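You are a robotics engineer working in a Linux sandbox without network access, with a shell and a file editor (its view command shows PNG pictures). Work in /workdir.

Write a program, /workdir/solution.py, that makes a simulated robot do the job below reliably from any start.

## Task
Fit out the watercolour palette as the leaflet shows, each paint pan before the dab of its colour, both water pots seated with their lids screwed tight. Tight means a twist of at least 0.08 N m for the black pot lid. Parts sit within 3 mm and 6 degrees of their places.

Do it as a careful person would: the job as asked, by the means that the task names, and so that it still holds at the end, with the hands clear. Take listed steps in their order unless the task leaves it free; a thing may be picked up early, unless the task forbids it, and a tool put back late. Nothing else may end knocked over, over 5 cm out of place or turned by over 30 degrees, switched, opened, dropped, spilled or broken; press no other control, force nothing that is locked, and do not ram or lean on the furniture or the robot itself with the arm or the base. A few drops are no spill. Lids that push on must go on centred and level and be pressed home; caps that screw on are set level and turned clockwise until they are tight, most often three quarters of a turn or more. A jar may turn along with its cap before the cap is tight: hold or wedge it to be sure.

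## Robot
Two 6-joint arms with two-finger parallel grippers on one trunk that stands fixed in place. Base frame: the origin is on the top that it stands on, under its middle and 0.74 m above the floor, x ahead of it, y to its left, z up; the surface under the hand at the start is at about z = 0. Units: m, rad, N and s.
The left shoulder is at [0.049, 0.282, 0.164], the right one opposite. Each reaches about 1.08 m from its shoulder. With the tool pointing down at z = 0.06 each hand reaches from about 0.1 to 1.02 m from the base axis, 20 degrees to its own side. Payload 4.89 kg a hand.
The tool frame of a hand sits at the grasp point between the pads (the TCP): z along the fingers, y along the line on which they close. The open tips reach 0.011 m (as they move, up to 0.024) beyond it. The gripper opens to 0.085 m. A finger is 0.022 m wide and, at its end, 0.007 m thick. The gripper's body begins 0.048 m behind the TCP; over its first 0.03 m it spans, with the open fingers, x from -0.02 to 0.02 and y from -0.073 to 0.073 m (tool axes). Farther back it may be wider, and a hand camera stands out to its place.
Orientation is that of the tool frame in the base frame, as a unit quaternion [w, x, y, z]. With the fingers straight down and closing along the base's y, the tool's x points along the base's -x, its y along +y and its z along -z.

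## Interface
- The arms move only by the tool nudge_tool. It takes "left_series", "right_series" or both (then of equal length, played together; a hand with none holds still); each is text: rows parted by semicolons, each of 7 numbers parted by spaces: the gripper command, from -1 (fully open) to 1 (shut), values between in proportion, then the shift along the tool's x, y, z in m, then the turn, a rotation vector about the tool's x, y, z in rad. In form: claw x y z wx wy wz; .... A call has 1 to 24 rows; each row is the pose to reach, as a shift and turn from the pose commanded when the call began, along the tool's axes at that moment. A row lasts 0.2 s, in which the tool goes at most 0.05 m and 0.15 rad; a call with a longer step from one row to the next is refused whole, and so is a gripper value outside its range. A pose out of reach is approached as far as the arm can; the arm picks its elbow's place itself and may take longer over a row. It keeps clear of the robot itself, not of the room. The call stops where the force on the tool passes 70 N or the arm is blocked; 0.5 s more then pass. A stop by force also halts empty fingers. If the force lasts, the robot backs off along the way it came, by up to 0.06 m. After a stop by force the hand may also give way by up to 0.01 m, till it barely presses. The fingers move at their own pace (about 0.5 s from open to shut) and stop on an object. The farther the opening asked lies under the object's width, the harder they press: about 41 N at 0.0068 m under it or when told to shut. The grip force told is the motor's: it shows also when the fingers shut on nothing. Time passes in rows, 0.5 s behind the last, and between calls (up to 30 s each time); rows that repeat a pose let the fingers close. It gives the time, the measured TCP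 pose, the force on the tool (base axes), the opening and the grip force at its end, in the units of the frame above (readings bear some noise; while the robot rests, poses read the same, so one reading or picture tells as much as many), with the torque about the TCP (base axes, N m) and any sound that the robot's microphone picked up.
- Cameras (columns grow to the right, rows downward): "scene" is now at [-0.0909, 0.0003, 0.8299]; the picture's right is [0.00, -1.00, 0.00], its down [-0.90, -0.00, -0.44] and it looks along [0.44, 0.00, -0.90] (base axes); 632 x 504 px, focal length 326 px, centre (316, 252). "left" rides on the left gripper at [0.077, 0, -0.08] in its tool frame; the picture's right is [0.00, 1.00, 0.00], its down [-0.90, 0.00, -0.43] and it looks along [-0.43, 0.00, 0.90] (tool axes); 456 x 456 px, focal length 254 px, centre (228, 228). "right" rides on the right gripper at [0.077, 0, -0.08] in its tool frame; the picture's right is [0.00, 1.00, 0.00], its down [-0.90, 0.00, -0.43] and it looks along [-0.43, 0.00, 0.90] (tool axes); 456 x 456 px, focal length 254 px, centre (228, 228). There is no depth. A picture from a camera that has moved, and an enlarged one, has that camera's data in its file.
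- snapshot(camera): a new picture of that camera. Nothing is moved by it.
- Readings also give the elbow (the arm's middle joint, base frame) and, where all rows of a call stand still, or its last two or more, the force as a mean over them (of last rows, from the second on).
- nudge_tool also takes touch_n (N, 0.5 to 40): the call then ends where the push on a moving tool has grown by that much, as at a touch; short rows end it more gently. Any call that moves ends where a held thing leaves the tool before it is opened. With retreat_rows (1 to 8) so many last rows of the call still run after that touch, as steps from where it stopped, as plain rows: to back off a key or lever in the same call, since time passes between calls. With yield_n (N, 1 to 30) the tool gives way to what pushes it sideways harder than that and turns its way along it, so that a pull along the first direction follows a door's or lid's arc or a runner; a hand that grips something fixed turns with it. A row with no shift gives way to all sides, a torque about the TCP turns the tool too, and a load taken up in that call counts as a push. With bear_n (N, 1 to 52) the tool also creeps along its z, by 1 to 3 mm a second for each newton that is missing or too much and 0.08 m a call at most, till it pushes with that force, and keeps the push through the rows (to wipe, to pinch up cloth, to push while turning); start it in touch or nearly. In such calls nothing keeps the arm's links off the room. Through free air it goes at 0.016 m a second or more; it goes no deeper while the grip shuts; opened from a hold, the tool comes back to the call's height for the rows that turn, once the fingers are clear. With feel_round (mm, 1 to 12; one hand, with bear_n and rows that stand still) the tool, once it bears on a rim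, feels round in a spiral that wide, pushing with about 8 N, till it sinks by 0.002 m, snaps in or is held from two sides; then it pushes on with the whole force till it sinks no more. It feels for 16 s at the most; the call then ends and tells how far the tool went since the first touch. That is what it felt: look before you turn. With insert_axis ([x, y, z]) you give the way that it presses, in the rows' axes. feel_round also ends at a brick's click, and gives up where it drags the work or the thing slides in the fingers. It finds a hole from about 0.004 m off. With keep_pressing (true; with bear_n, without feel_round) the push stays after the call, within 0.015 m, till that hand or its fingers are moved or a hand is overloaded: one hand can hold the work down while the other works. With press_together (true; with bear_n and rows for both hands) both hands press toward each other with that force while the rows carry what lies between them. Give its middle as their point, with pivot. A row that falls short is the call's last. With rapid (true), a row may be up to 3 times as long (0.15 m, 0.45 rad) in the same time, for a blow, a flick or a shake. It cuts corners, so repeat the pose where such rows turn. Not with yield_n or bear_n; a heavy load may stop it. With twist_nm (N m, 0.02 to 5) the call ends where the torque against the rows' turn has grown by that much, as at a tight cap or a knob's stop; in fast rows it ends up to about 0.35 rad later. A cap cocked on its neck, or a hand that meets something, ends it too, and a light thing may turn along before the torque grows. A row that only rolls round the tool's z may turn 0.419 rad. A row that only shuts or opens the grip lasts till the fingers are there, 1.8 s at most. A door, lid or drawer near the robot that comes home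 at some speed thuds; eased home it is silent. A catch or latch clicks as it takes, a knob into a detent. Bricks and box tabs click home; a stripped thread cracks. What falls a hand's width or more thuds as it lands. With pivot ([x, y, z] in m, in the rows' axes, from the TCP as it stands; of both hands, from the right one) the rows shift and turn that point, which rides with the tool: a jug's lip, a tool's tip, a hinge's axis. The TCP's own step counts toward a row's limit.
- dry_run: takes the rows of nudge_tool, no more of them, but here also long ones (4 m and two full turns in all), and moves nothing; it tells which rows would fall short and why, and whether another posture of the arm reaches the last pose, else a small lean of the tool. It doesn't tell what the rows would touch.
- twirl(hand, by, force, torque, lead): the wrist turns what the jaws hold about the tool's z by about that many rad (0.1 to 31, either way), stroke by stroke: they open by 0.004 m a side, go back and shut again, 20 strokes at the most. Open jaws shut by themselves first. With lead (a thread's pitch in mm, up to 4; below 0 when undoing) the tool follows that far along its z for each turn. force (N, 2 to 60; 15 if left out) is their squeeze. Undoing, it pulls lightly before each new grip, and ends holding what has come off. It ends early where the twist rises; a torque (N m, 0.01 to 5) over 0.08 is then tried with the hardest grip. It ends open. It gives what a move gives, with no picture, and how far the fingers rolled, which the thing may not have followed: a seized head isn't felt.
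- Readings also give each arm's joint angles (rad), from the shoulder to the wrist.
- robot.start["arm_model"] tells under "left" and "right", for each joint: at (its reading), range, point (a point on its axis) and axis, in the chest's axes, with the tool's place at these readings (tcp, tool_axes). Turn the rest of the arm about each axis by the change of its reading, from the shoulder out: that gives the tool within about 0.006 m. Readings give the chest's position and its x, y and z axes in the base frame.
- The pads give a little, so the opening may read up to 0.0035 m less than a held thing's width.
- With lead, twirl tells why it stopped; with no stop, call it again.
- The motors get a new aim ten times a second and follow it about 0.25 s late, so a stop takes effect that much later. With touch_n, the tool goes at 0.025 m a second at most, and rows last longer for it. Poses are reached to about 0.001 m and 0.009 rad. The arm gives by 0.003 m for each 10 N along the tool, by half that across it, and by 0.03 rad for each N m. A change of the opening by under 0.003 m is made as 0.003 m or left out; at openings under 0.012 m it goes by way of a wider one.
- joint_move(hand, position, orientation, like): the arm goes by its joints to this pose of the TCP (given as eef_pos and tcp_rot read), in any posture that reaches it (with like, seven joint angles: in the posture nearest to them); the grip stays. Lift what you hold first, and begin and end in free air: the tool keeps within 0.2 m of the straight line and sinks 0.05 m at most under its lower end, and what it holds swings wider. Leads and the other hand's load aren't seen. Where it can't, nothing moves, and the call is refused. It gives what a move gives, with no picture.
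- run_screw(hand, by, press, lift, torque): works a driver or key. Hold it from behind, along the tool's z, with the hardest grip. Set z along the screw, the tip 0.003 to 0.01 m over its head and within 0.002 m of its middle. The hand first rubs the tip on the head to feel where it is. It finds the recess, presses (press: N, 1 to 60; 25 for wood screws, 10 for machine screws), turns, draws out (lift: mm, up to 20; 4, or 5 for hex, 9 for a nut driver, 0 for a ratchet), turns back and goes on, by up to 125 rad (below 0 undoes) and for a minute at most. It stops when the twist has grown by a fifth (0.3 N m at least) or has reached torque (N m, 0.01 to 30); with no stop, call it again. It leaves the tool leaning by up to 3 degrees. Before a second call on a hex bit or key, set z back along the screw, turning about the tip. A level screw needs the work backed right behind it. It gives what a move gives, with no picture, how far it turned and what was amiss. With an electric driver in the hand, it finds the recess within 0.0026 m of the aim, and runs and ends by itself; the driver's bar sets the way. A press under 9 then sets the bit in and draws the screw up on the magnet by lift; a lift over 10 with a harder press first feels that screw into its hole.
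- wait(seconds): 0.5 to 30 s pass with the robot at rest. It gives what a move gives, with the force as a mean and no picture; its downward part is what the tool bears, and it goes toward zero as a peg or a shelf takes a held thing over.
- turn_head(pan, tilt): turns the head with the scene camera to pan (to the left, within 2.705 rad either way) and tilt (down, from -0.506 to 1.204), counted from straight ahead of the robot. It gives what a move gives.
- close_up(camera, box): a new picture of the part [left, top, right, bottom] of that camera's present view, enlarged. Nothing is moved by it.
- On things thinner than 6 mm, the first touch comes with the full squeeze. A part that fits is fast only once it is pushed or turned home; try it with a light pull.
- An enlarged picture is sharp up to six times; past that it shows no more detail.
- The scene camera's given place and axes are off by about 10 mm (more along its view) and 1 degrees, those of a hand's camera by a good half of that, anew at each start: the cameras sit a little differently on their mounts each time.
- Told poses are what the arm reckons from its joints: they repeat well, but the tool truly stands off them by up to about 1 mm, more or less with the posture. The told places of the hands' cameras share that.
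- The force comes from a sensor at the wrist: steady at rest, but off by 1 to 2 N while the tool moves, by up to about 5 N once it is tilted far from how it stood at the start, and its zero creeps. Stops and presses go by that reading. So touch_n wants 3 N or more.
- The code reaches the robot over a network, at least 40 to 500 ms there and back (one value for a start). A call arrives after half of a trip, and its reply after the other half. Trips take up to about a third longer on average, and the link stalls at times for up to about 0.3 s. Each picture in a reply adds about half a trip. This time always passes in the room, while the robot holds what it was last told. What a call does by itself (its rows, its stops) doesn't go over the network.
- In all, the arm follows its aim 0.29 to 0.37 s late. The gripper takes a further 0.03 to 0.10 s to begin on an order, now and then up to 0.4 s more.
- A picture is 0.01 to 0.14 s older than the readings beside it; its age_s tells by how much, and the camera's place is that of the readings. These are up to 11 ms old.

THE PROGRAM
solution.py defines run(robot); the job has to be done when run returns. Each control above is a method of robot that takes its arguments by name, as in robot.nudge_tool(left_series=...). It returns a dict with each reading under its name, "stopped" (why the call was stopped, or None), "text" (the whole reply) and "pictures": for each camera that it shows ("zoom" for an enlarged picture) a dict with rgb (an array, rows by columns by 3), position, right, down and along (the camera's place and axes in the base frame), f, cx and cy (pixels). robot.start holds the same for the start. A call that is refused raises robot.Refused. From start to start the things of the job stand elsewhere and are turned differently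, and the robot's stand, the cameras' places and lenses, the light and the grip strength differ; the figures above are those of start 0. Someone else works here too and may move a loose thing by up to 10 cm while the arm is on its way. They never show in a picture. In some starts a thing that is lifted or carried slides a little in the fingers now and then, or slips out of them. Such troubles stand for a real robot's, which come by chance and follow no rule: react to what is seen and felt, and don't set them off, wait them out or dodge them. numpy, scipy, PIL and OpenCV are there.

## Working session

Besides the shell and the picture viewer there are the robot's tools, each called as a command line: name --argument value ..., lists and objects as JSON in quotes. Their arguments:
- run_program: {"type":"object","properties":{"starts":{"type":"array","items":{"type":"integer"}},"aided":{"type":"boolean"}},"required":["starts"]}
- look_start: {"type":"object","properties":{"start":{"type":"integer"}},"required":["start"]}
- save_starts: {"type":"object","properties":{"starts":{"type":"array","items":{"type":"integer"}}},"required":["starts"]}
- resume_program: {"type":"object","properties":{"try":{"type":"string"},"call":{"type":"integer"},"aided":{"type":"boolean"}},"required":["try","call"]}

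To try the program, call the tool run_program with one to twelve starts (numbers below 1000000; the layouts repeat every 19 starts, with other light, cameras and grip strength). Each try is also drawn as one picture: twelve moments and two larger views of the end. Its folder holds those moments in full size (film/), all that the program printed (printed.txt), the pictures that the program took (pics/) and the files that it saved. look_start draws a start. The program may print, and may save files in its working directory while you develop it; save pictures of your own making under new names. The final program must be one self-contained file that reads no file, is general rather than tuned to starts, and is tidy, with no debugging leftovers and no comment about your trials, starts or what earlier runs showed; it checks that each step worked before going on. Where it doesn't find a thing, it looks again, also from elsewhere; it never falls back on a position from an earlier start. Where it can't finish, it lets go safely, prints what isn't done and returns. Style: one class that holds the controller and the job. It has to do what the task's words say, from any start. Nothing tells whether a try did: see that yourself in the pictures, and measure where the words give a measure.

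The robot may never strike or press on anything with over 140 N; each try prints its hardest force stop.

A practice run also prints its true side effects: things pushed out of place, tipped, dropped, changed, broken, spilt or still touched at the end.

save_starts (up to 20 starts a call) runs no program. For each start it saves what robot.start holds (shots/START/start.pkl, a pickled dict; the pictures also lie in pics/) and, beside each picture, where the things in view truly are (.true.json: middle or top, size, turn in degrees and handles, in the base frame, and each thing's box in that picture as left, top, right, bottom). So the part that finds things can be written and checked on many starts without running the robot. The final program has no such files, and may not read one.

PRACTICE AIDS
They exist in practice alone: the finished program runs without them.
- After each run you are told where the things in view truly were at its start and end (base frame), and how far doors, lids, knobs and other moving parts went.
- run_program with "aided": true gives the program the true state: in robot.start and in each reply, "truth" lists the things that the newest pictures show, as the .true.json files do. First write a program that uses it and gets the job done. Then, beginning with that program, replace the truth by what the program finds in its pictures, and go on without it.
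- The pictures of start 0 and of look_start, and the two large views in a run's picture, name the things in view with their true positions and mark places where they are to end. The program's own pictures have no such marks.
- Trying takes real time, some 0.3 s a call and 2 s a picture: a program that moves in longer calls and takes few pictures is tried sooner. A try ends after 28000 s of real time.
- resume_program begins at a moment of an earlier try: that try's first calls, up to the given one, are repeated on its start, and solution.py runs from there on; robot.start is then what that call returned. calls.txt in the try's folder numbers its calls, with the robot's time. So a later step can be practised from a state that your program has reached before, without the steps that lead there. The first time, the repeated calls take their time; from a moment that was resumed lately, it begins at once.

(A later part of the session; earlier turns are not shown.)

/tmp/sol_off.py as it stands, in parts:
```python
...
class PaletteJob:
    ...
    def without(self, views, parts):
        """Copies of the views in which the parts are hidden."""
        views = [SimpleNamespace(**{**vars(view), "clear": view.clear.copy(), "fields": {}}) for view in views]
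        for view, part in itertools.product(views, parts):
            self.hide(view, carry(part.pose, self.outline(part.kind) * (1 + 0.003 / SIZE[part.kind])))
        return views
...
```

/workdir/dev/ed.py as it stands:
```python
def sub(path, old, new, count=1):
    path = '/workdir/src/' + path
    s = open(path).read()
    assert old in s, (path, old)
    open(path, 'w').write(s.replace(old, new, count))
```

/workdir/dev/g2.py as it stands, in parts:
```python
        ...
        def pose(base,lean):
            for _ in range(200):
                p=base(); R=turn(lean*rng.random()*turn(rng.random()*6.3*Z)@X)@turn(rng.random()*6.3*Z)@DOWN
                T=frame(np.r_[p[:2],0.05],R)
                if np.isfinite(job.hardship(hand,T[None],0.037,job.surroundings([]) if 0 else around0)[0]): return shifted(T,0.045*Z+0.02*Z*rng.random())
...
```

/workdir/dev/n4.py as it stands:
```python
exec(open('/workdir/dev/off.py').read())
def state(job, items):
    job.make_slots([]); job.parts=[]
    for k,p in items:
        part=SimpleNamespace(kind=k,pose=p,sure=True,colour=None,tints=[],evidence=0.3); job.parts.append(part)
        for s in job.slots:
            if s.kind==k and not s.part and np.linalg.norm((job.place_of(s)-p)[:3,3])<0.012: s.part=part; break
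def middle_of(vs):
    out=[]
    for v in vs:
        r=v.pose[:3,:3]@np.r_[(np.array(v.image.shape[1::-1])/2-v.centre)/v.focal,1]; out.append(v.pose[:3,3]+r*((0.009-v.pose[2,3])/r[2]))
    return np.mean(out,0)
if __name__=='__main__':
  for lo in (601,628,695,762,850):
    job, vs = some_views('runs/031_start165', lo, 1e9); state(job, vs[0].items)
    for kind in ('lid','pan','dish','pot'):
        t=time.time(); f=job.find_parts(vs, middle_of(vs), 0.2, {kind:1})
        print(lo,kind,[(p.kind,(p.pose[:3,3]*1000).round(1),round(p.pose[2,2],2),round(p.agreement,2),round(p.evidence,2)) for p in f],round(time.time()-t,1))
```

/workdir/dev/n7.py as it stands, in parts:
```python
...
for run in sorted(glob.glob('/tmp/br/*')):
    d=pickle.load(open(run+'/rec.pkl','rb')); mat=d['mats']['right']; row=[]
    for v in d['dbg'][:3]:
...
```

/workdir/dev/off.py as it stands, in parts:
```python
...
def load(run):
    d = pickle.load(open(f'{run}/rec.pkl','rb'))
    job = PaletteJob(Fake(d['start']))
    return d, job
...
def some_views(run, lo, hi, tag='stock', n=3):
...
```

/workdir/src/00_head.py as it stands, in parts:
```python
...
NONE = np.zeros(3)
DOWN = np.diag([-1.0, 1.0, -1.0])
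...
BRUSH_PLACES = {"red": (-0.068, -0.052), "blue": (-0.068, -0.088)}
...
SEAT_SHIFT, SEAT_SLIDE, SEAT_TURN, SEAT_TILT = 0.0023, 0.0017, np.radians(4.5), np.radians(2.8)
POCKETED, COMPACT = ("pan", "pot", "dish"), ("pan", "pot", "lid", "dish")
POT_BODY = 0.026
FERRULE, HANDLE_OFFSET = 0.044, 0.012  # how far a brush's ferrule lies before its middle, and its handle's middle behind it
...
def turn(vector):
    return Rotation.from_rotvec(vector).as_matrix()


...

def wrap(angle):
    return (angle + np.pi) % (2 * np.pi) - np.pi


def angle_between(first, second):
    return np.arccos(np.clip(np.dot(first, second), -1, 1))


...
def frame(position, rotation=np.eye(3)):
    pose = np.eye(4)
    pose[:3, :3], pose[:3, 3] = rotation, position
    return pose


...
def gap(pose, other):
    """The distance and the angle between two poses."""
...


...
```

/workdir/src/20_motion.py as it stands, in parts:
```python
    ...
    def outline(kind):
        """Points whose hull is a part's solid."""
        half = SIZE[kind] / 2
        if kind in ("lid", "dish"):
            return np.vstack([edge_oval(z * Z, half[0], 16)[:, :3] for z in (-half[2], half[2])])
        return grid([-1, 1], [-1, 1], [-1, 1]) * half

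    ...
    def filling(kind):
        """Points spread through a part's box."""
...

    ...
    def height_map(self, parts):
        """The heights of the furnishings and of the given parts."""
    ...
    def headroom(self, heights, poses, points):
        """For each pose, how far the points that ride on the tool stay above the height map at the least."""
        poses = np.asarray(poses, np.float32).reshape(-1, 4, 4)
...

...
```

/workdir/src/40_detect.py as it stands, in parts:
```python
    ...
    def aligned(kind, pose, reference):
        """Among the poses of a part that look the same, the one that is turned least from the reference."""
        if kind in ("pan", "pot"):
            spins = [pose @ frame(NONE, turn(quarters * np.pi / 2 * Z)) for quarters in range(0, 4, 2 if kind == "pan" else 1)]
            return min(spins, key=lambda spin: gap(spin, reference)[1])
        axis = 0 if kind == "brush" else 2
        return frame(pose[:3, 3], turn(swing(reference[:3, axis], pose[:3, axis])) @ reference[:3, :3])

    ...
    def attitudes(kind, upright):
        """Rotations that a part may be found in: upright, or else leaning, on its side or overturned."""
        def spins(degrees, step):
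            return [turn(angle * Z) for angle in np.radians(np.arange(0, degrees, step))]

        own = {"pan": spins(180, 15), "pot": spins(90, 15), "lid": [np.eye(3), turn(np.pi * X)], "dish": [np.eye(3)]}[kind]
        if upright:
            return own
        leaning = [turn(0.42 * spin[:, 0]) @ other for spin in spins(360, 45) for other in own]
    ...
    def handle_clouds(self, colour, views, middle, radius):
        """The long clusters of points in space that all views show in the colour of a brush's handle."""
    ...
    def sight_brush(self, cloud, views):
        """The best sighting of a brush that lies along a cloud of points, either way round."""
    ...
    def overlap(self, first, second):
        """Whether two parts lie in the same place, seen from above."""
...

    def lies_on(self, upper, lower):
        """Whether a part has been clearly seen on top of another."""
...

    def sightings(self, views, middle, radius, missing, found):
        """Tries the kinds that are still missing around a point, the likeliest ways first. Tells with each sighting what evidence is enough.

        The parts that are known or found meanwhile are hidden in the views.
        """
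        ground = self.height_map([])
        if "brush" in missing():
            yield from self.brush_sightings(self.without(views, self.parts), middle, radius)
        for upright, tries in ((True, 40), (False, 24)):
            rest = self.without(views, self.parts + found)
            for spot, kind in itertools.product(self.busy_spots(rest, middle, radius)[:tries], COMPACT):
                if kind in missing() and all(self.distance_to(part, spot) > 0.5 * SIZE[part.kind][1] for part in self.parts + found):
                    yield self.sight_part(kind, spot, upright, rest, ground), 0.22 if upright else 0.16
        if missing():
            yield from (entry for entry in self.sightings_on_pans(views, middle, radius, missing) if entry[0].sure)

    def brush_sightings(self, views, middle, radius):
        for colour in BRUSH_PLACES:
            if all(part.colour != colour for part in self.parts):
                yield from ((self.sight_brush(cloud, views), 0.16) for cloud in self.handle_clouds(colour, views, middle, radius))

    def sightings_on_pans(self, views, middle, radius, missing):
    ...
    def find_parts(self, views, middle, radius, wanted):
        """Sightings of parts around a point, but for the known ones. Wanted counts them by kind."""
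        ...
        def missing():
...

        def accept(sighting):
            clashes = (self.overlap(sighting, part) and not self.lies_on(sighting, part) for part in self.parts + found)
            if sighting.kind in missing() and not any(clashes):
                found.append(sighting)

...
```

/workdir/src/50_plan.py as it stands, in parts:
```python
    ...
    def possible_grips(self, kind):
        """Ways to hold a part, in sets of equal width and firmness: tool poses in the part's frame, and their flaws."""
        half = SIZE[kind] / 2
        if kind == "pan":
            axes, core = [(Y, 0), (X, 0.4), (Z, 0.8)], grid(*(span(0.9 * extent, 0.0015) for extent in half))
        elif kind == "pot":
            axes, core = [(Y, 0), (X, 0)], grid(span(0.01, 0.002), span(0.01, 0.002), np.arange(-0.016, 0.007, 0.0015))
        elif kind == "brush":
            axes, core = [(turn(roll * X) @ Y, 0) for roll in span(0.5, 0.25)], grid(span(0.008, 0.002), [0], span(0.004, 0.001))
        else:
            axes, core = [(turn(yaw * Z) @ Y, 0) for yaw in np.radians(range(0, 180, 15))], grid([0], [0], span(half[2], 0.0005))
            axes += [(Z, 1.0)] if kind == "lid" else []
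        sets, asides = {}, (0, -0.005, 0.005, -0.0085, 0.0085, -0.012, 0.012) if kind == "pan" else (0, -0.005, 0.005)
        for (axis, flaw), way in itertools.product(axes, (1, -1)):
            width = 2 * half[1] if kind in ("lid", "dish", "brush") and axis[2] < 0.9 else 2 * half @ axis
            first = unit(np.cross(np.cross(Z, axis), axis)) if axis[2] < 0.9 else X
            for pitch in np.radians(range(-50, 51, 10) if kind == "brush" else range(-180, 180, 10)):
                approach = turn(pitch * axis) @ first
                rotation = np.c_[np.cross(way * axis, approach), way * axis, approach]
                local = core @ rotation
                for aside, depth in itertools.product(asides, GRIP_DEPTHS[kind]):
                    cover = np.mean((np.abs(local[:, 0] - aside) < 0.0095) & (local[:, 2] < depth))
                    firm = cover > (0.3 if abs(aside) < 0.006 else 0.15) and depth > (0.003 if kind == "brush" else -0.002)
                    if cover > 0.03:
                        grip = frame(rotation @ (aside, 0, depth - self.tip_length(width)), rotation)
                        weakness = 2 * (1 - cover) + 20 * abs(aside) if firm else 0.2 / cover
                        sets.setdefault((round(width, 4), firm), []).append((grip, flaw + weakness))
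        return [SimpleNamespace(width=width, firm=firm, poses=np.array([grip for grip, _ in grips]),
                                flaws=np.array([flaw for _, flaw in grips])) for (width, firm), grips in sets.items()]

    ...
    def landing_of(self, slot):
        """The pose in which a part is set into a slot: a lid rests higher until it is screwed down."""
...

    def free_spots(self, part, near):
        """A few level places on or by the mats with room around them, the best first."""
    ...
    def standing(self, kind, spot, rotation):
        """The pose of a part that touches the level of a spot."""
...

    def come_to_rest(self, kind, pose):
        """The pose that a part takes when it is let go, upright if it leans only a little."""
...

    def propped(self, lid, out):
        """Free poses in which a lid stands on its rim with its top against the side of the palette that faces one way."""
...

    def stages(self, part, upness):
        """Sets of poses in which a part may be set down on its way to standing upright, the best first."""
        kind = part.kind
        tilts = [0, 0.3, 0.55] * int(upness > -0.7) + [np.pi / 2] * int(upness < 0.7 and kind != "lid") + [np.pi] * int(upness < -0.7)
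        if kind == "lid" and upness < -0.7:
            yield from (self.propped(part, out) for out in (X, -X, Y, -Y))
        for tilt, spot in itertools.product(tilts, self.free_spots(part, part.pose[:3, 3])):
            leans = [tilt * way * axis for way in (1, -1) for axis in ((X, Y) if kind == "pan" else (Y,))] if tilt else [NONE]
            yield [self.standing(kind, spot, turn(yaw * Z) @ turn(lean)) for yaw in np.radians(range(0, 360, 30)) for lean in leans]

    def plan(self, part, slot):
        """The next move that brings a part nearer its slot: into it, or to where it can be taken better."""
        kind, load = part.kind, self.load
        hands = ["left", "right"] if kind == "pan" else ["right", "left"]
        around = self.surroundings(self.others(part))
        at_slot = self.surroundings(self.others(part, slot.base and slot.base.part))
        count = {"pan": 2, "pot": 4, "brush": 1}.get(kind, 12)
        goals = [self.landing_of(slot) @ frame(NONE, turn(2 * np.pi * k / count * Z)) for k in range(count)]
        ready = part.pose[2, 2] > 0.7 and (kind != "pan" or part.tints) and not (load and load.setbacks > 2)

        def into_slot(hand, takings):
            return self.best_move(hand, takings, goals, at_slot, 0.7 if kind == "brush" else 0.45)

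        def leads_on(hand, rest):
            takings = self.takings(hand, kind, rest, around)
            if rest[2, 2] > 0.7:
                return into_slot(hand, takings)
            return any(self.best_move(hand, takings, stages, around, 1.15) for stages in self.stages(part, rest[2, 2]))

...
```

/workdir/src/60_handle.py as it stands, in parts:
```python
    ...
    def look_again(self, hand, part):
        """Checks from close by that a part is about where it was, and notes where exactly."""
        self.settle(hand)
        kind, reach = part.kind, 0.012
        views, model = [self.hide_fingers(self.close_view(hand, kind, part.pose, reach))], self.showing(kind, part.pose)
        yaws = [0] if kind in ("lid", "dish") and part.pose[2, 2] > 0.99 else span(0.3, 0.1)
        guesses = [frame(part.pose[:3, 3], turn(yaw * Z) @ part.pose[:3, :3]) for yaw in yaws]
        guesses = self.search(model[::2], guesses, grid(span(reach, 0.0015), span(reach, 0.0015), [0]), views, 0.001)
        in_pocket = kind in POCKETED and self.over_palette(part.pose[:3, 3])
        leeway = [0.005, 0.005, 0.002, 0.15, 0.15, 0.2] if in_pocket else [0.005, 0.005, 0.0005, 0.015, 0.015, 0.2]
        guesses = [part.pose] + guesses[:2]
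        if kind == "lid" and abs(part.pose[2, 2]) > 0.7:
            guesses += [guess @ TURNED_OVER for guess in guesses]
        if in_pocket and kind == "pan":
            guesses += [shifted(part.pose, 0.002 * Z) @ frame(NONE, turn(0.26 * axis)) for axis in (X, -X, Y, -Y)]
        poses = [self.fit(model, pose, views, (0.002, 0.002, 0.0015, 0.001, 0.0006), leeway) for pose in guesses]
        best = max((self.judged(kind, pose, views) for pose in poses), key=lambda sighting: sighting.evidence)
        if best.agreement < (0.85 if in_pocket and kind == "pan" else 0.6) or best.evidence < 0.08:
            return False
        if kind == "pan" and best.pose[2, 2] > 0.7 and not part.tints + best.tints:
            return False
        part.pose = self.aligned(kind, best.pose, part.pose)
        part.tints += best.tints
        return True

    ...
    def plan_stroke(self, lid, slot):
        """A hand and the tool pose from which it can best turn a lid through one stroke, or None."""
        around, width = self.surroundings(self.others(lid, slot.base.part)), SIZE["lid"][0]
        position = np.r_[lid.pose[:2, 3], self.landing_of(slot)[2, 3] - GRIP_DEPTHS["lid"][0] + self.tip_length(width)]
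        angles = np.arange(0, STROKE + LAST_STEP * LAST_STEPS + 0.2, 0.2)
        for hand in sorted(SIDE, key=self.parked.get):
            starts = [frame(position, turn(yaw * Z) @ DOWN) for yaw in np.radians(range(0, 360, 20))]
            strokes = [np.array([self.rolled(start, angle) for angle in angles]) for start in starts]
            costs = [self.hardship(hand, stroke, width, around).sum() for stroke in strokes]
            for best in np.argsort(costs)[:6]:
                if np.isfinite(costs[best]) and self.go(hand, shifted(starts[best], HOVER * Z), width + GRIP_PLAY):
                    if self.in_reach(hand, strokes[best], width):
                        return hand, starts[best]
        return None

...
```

View /tmp/v.png

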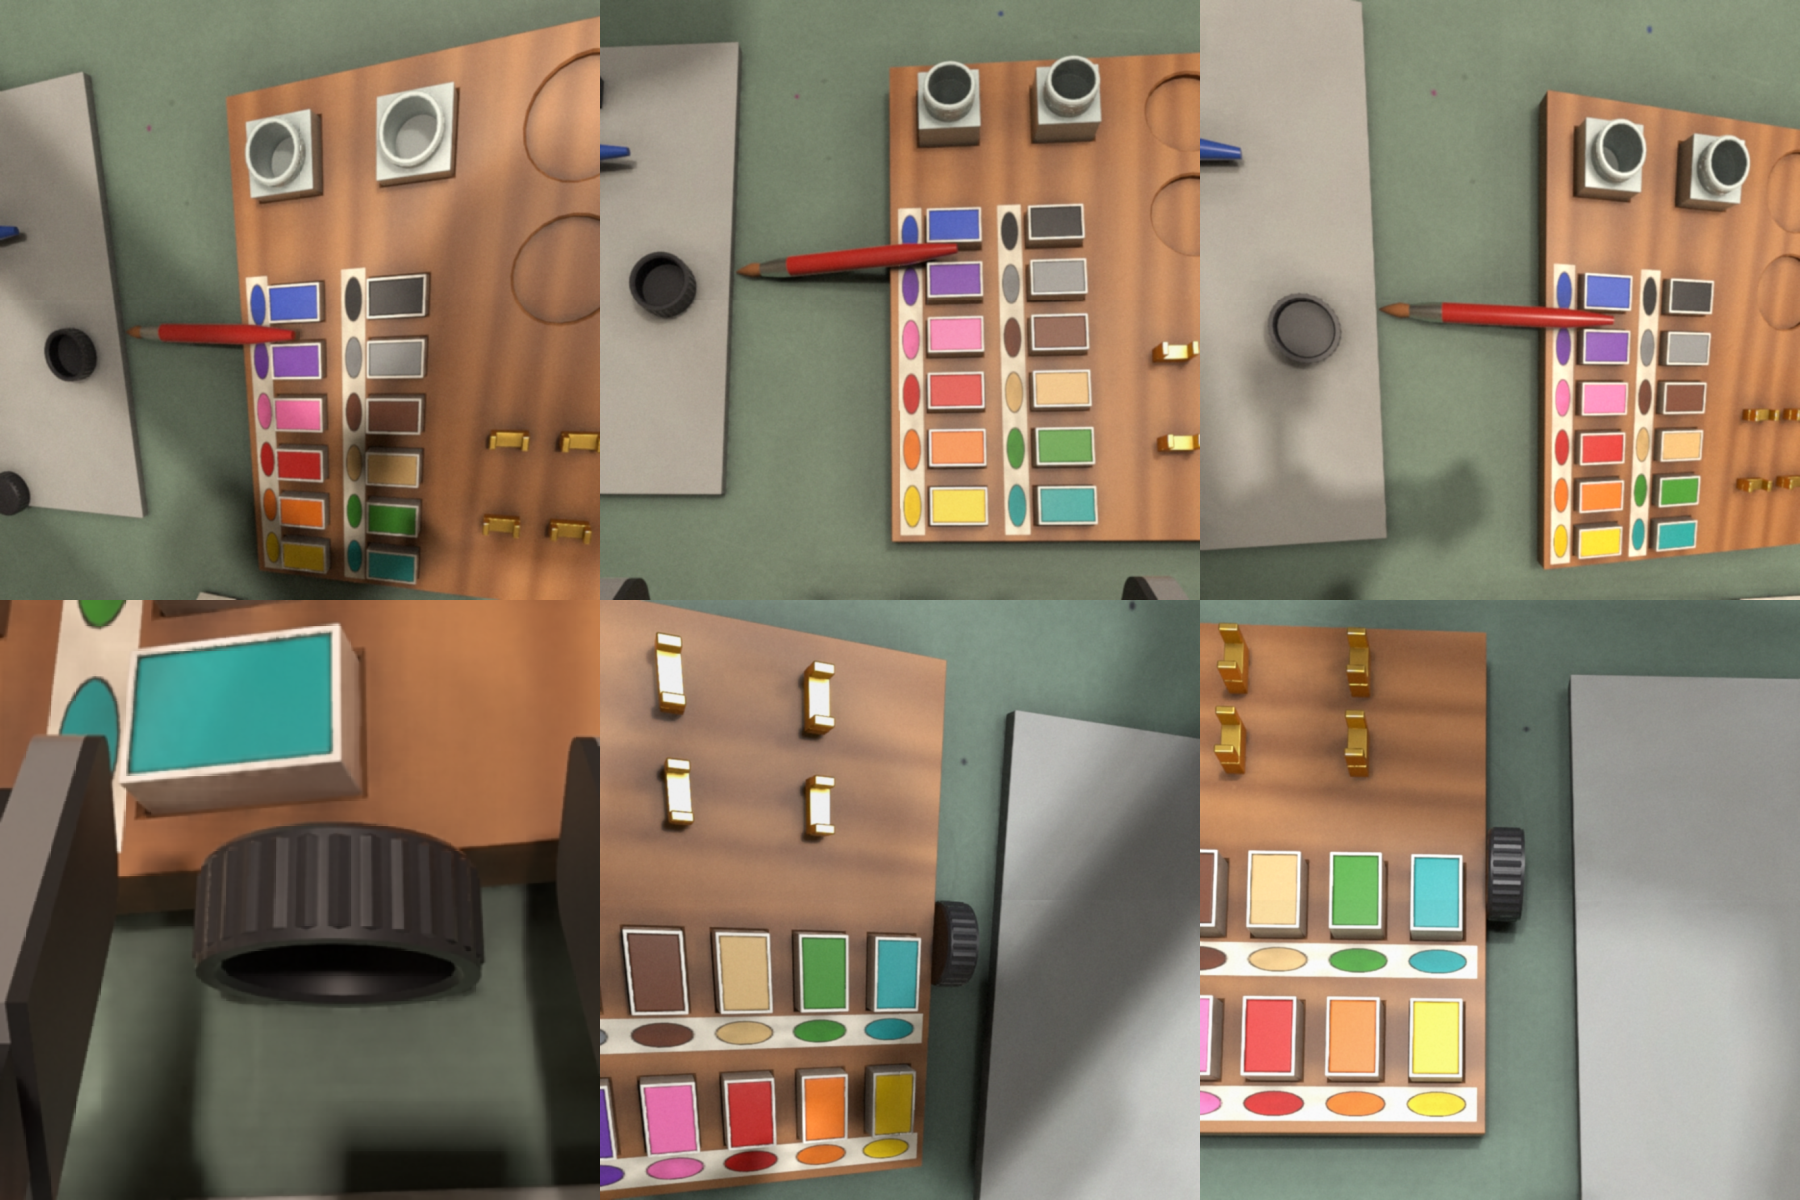

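```bash
cd /workdir; export OMP_NUM_THREADS=1 OPENBLAS_NUM_THREADS=1; cat > dev/n8.py <<'E'
exec(open('/workdir/dev/n4.py').read().replace("__name__=='__main__'","0"))
job, vs = some_views('runs/032_start174', 1452, 1e9); state(job, vs[0].items)
rest=job.without(vs,job.parts)
for cloud in job.handle_clouds('red',rest,middle_of(vs),0.19):
    s=job.sight_brush(cloud,rest); print(s.pose[:3,3],s.agreement,s.evidence,s.plausible,[p.kind for p in job.parts if job.overlap(s,p)], job.headroom(job.height_map([]), s.pose, 0.6*job.filling('brush')))
print([(p.kind,p.pose[:3,3],p.agreement) for p in job.find_parts(vs,middle_of(vs),0.19,{'brush':1})])
E
python dev/n8.py; python - <<'E'
exec(open('/workdir/dev/ed.py').read())
sub('00_head.py','POCKETED, COMPACT = ("pan", "pot", "dish"), ("pan", "pot", "lid", "dish")\n','POCKETED, ROUND, COMPACT = ("pan", "pot", "dish"), ("lid", "dish"), ("pan", "pot", "lid", "dish")\n')
sub('20_motion.py','if kind in ("lid", "dish"):','if kind in ROUND:')
sub('60_handle.py','if kind in ("lid", "dish") and','if kind in ROUND and')
sub('40_detect.py','''        for colour in BRUSH_PLACES:
            if all(part.colour != colour for part in self.parts):
                yield from ((self.sight_brush(cloud, views), 0.16) for cloud in self.handle_clouds(colour, views, middle, radius))
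''','''        for colour in BRUSH_PLACES:
            yield from ((self.sight_brush(cloud, views), 0.16) for cloud in self.handle_clouds(colour, views, middle, radius))
''')
sub('40_detect.py','''            clashes = (self.overlap(sighting, part) and not self.lies_on(sighting, part) for part in self.parts + found)
            if sighting.kind in missing() and not any(clashes):
''','''            if sighting.kind in missing() and not any(self.rules_out(part, sighting) for part in self.parts + found):
''')
sub('40_detect.py','''    def sightings(self, views''','''    def rules_out(self, part, sighting):
        """Whether a sighting can't be right if a part is. There is one brush of each colour, and it may lie across anything."""
        if sighting.kind == "brush":
            return sighting.colour == part.colour
        return self.overlap(sighting, part) and not self.lies_on(sighting, part)

    def sightings(self, views''')
sub('50_plan.py','''sets, asides = {}, (0, -0.005, 0.005, -0.0085, 0.0085, -0.012, 0.012) if kind == "pan" else (0, -0.005, 0.005)''',
 '''sets, asides = {}, (0, -0.005, 0.005, -0.0085, 0.0085, -0.012, 0.012)[:{"pan": 7, "lid": 5}.get(kind, 3)]''')
s=open('/workdir/src/50_plan.py').read()
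a=s.index('    def stages('); b=s.index('    def plan(')
s=s[:a]+'''    def stages(self, part, upness, onward=False):
        """Sets of poses in which a part may be set down, the best first: nearer to upright or, unless it is to get onward, as it lies."""
        kind, lying = part.kind, np.pi / 2
        tilts = [0, 0.3, 0.55] if upness > -0.7 else [lying]
        if upness < 0.7 and not onward:
            tilts.append(lying if upness > -0.7 else np.pi)
        for tilt in tilts:
            own = spins(360, 30 if kind in ROUND else 90) if 0 < tilt < np.pi else [np.eye(3)]
            if kind == "lid" and tilt == lying:
                yield from ([pose @ frame(NONE, spin) for pose in self.propped(part, out) for spin in own] for out in (X, -X, Y, -Y))
                continue
            for spot in self.free_spots(part, part.pose[:3, 3]):
                yield [self.standing(kind, spot, yaw @ turn(tilt * Y) @ spin) for yaw in spins(360, 30) for spin in own]

'''+s[b:]
s=s.replace('for stages in self.stages(part, rest[2, 2]))','for stages in self.stages(part, rest[2, 2], onward=True))')
s=s.replace('''        count = {"pan": 2, "pot": 4, "brush": 1}.get(kind, 12)
        goals = [self.landing_of(slot) @ frame(NONE, turn(2 * np.pi * k / count * Z)) for k in range(count)]
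''','''        goals = [self.landing_of(slot) @ frame(NONE, spin) for spin in spins(360, {"pan": 180, "pot": 90, "brush": 360}.get(kind, 30))]
''')
s=s.replace('[(turn(yaw * Z) @ Y, 0) for yaw in np.radians(range(0, 180, 15))]','[(spin @ Y, 0) for spin in spins(180, 15)]')
open('/workdir/src/50_plan.py','w').write(s)
sub('40_detect.py','''        def spins(degrees, step):
            return [turn(angle * Z) for angle in np.radians(np.arange(0, degrees, step))]

''','')
sub('00_head.py','''def wrap(angle):''','''def spins(degrees, step):
    """Rotations about z in even steps."""
    return [turn(angle * Z) for angle in np.radians(range(0, degrees, step))]


def wrap(angle):''')
sub('40_detect.py','''            spins = [pose @ frame(NONE, turn(quarters * np.pi / 2 * Z)) for quarters in range(0, 4, 2 if kind == "pan" else 1)]
            return min(spins, key=lambda spin: gap(spin, reference)[1])
''','''            poses = [pose @ frame(NONE, spin) for spin in spins(360, 180 if kind == "pan" else 90)]
            return min(poses, key=lambda other: gap(other, reference)[1])
''')
sub('60_handle.py','[frame(position, turn(yaw * Z) @ DOWN) for yaw in np.radians(range(0, 360, 20))]','[frame(position, spin @ DOWN) for spin in spins(360, 20)]')
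E
python dev/n8.py
cat > dev/n9.py <<'E'
exec(open('/workdir/dev/n4.py').read().replace("__name__=='__main__'","0"))
def setup(run, lo):
    job, vs = some_views(run, lo, 1e9, 'stock', 1); state(job, vs[0].items)
    for p in job.parts:
        if p.kind=='brush': p.colour='red'
    d=pickle.load(open(run+'/rec.pkl','rb'))
    return job
lean = lambda T: np.degrees(angle_between(-T[:3, 2], Z))
def chain(job, part, slot):
    for i in range(6):
        t=time.time(); m=job.plan(part,slot)
        print('  ',(part.pose[:3,3]*1000).round(),f'tilt {np.degrees(angle_between(part.pose[:3,2],Z)):.0f}', m and f"{m.hand} cost {m.cost:.2f} lean {lean(part.pose @ m.grip):.0f}/{lean(m.goal @ m.grip):.0f} -> {(m.goal[:3,3]*1000).round()} tilt {np.degrees(angle_between(m.goal[:3,2],Z)):.0f} {'SLOT' if m.slot else ''}", f'cpu {time.time()-t:.1f}',flush=True)
        if not m or m.slot: return bool(m)
        part.pose=job.come_to_rest(part.kind,m.goal)
if __name__=='__main__':
  for run,lo,at in (('170',491,None),('170',491,(0.165,-0.14,0.0075)),('174',510,None),('174',510,(0.348,-0.231,0.0165)),('177',600,None),('177',644,None)):
    job=setup('runs/032_start'+run,lo); print(run,lo)
    part=min((p for p in job.parts if p.kind=='lid'),key=lambda p:p.pose[2,2])
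    if at: part.pose[:3,3]=at
    slot=next(s for s in job.slots if s.kind=='lid' and not s.part)
    chain(job,part,slot)
E
time python dev/n9.py
```

```text
[ 0.3364 -0.1182  0.0189] 0.9538612 0.32944772 True [] [-0.0148]
[]
[ 0.3364 -0.1182  0.0189] 0.9538612 0.32944772 True [] [-0.0148]
[]
170 491
   [157. -87.   7.] tilt 179 right cost 2.58 lean 69/25 -> [391. 171.  18.] tilt 90  cpu 3.6
   [391. 171.  18.] tilt 90 right cost 1.83 lean 30/28 -> [444. 239.  16.] tilt 32  cpu 3.4
   [444. 239.   8.] tilt 0 right cost 0.52 lean 0/0 -> [152. -27.  49.] tilt 0 SLOT cpu 0.4
170 491
   [ 165. -140.    8.] tilt 179 right cost 1.96 lean 60/30 -> [391. 171.  18.] tilt 90  cpu 3.6
   [391. 171.  18.] tilt 90 right cost 1.83 lean 30/28 -> [444. 239.  16.] tilt 32  cpu 4.1
   [444. 239.   8.] tilt 0 right cost 0.52 lean 0/0 -> [152. -27.  49.] tilt 0 SLOT cpu 0.4
174 510
   [ 257. -168.    7.] tilt 179 right cost 1.93 lean 50/40 -> [398. -97.  18.] tilt 90  cpu 1.4
   [398. -97.  18.] tilt 90 right cost 2.42 lean 50/23 -> [ 398. -231.   22.] tilt 17  cpu 1.2
   [ 398. -231.   16.] tilt 0 right cost 0.52 lean 0/0 -> [245. -53.  49.] tilt 0 SLOT cpu 0.4
174 510
   [ 348. -231.   16.] tilt 179 right cost 2.29 lean 59/33 -> [200. -59.  18.] tilt 90  cpu 3.5
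   [200. -59.  18.] tilt 90 right cost 2.04 lean 20/38 -> [ 148. -140.   16.] tilt 32  cpu 3.6
   [ 148. -140.    8.] tilt 0 right cost 0.52 lean 0/0 -> [245. -53.  49.] tilt 0 SLOT cpu 0.3
177 600
   [ 318. -140.   22.] tilt 161 right cost 1.94 lean 21/50 -> [ 338. -131.   18.] tilt 90  cpu 4.5
   [ 338. -131.   18.] tilt 90 right cost 2.26 lean 20/38 -> [ 350. -207.   25.] tilt 32  cpu 3.7
   [ 350. -207.   17.] tilt 0 right cost 0.52 lean 0/0 -> [303. -85.  49.] tilt 0 SLOT cpu 0.4
177 644
   [301. 183.  18.] tilt 89 right cost 1.53 lean 9/48 -> [321. 264.  25.] tilt 32  cpu 3.6
   [321. 264.  16.] tilt 0 right cost 0.52 lean 0/0 -> [303. -85.  49.] tilt 0 SLOT cpu 0.4
real	0m46.890s
user	0m42.635s
sys	0m0.524s
```

```bash
cd /workdir; wc -l src/*; cat src/45_stock.py
```

```text
   273 src/00_head.py
   202 src/10_vision.py
   266 src/20_motion.py
   161 src/30_setup.py
   237 src/40_detect.py
   123 src/45_stock.py
   183 src/50_plan.py
   275 src/60_handle.py
    99 src/70_job.py
  1819 total

    # -------------------------------------------------------------- taking stock

    def look_around(self, hand, target, radius):
        """Views of the surroundings of a point from three sides, and from other sides each time."""
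        height, views = 0.15 + 1.15 * radius, []
        region = target + edge_oval(NONE, radius, 24)[:, :3]
        spin = turn(0.7 * sum(np.linalg.norm(earlier - target) < 0.05 for earlier in self.surveyed) * Z)
        self.surveyed.append(target)
        for ahead, aside in ((-0.1, -0.42), (0.4, -0.05), (0.05, 0.3), (0.35, -0.4), (0.35, 0.3), (0.0, -0.7), (0.6, 0.0), (0.0, 0.0)):
            eye = target + height * spin @ (ahead, SIDE[hand] * aside, 1)
            if len(views) < 3 and self.go(hand, self.look_from(hand, eye, target), FULL_OPENING):
                self.settle(hand)
                views.append(self.hide_fingers(self.photo(hand, region, 2)))
        return views

    def missing(self):
        """How many parts of each kind there should be besides the ones known for sure."""
        counts = {kind: count - sum(part.kind == kind and part.sure for part in self.parts) for kind, count in self.stock.items()}
        return {kind: count for kind, count in counts.items() if count > 0}

    def doubtful(self, kind):
        """The parts of a kind that have only been made out faintly, the likeliest first."""
        return sorted((part for part in self.parts if part.kind == kind and not part.sure), key=lambda part: -part.evidence)

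    def slot_of(self, part):
        return next((slot for slot in self.slots if slot.part is part), None)

    def forget(self, part):
        self.parts = self.others(part)
        if self.slot_of(part):
            self.slot_of(part).part = None

    def covered(self, part):
        return any(self.lies_on(other, part) for other in self.parts)

    def find_lid_on(self, slot, views):
        """Notes a lid that lies on the pot of a slot, straight or askew."""
        guesses = [self.landing_of(slot) @ frame(NONE, turn(0.2 * axis)) for axis in (NONE, X, -X, Y, -Y)]
        guesses = self.search(self.models["lid"], guesses, grid(span(0.008, 0.002), span(0.008, 0.002), span(0.004, 0.004)), views, 0.0012)
        poses = [self.fit(self.models["lid"], guess, views, (0.003, 0.002, 0.0015, 0.001), [0.005, 0.005, 0.003, 0.1, 0.1, 0.2])
                 for guess in (guesses[0], guesses[0] @ TURNED_OVER)]
        sighting = max((self.judged("lid", pose, views) for pose in poses), key=lambda sighting: sighting.evidence)
        if sighting.sure and sighting.plausible:
            self.parts.append(sighting)

    def confirm(self, part, views):
        """Checks that a part is still where it was, and forgets it if it isn't."""
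        slot = self.slot_of(part)
        if self.covered(part):
            return
        nearby = [other for other in self.others(part) if self.distance_to(other, part.pose[:3, 3]) < 0.1 and not self.overlap(part, other)]
        views, model = self.without(views, nearby), self.showing(part.kind, part.pose)
        pose = self.fit(model, part.pose, views, (0.002, 0.0015, 0.001), [0.005, 0.005, 0.002, 0.05, 0.05, 0.1])
        support = self.borne_out(part.kind, pose, views)
        if len(support) < 25:
            return
        if support.mean() < (0.4 if slot else 0.55):
            self.forget(part)
        elif not slot:
            part.pose = self.aligned(part.kind, pose, part.pose)
        elif support.mean() > 0.7 and not self.near(part.kind, pose, self.place_of(slot), 1.25):
            slot.part, part.pose = None, pose

    def take_stock(self, views, middle, radius, kinds):
        """Brings the list of parts up to date around a point."""
        within = [part for part in self.parts if np.linalg.norm((part.pose[:3, 3] - middle)[:2]) < radius]
        for slot in self.slots:
            if "lid" in self.missing() and slot.base and any(part is slot.base.part and not self.covered(part) for part in within):
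                self.find_lid_on(slot, views)
        for part in within:
            if part.sure:
                self.confirm(part, views)
            else:
                self.forget(part)
        wanted = {kind: count for kind, count in self.missing().items() if kind in kinds}
        for part in self.find_parts(views, middle, radius, wanted):
            self.parts.append(part)
            if part.kind == "brush" and not self.over_palette(part.pose[:3, 3]) and part.pose[2, 3] > MAT_TOP + 0.01:
                self.cradles.append(self.levelled(part.pose, MAT_TOP))
        self.parts = [part for part in self.parts if part.sure or part.kind in self.missing()]

    def survey_mat(self, hand, kinds):
        """Finds a mat more exactly, and the parts on and around it."""
        views = self.look_around(hand, self.mats[hand][:3, 3], 0.215)
        if len(views) < 2:
            return
        mat, score = self.find_flat("mat", self.mats[hand][:3, 3], (0.06, 0.06), span(0.5, 0.035), views, 0.02)[0]
        if score > 0.7:
            for view in views:
                seen = self.fit(self.models["mat"], mat, [view], (0.003, 0.002, 0.0015, 0.001), LEVEL)
                if np.all(np.less(gap(seen, mat), (0.001, 0.005))):
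                    view.pose = mat @ inverse(seen) @ view.pose
            self.mats[hand] = mat
        self.take_stock(views, self.mats[hand][:3, 3], 0.22, kinds)

    def survey(self, point, radius):
        """Takes stock around a point, with the hand on its side."""
        middle = point * (1, 1, 0) + MAT_TOP * Z
        hand = min(SIDE, key=lambda hand: 0.1 * self.parked[hand] - SIDE[hand] * (middle[1] - 0.03))
        views = self.look_around(hand, middle, radius)
        if len(views) > 1:
            self.follow_palette(hand, self.without(views, self.parts))
            self.take_stock(views, middle, radius, STOCK)

    def survey_about(self, part):
        """Takes stock as far around a part's last place as it may have been moved."""
        self.survey(part.pose[:3, 3], 0.115 + SIZE[part.kind][0] / 2)

    def search_table(self, kind):
        """Looks for the missing parts of a kind, at the likeliest places first. Failing that, makes do with faint sightings."""
        looks = [partial(self.survey, part.pose[:3, 3], 0.045 + SIZE[kind][0] / 2) for part in self.doubtful(kind)]
        looks += [partial(self.survey, self.surveyed[-1], 0.2)] + [partial(self.survey_mat, hand, STOCK) for hand in SIDE]
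        looks += [partial(self.survey, spot, 0.2) for spot in (self.palette[:3, 3], *TABLE_SPOTS)]
        for look in looks:
            if kind in self.missing():
                look()
        for part in self.doubtful(kind):
            if kind in self.missing():
                part.sure = True
            else:
                self.forget(part)
        self.stock[kind] -= self.missing().get(kind, 0)
```

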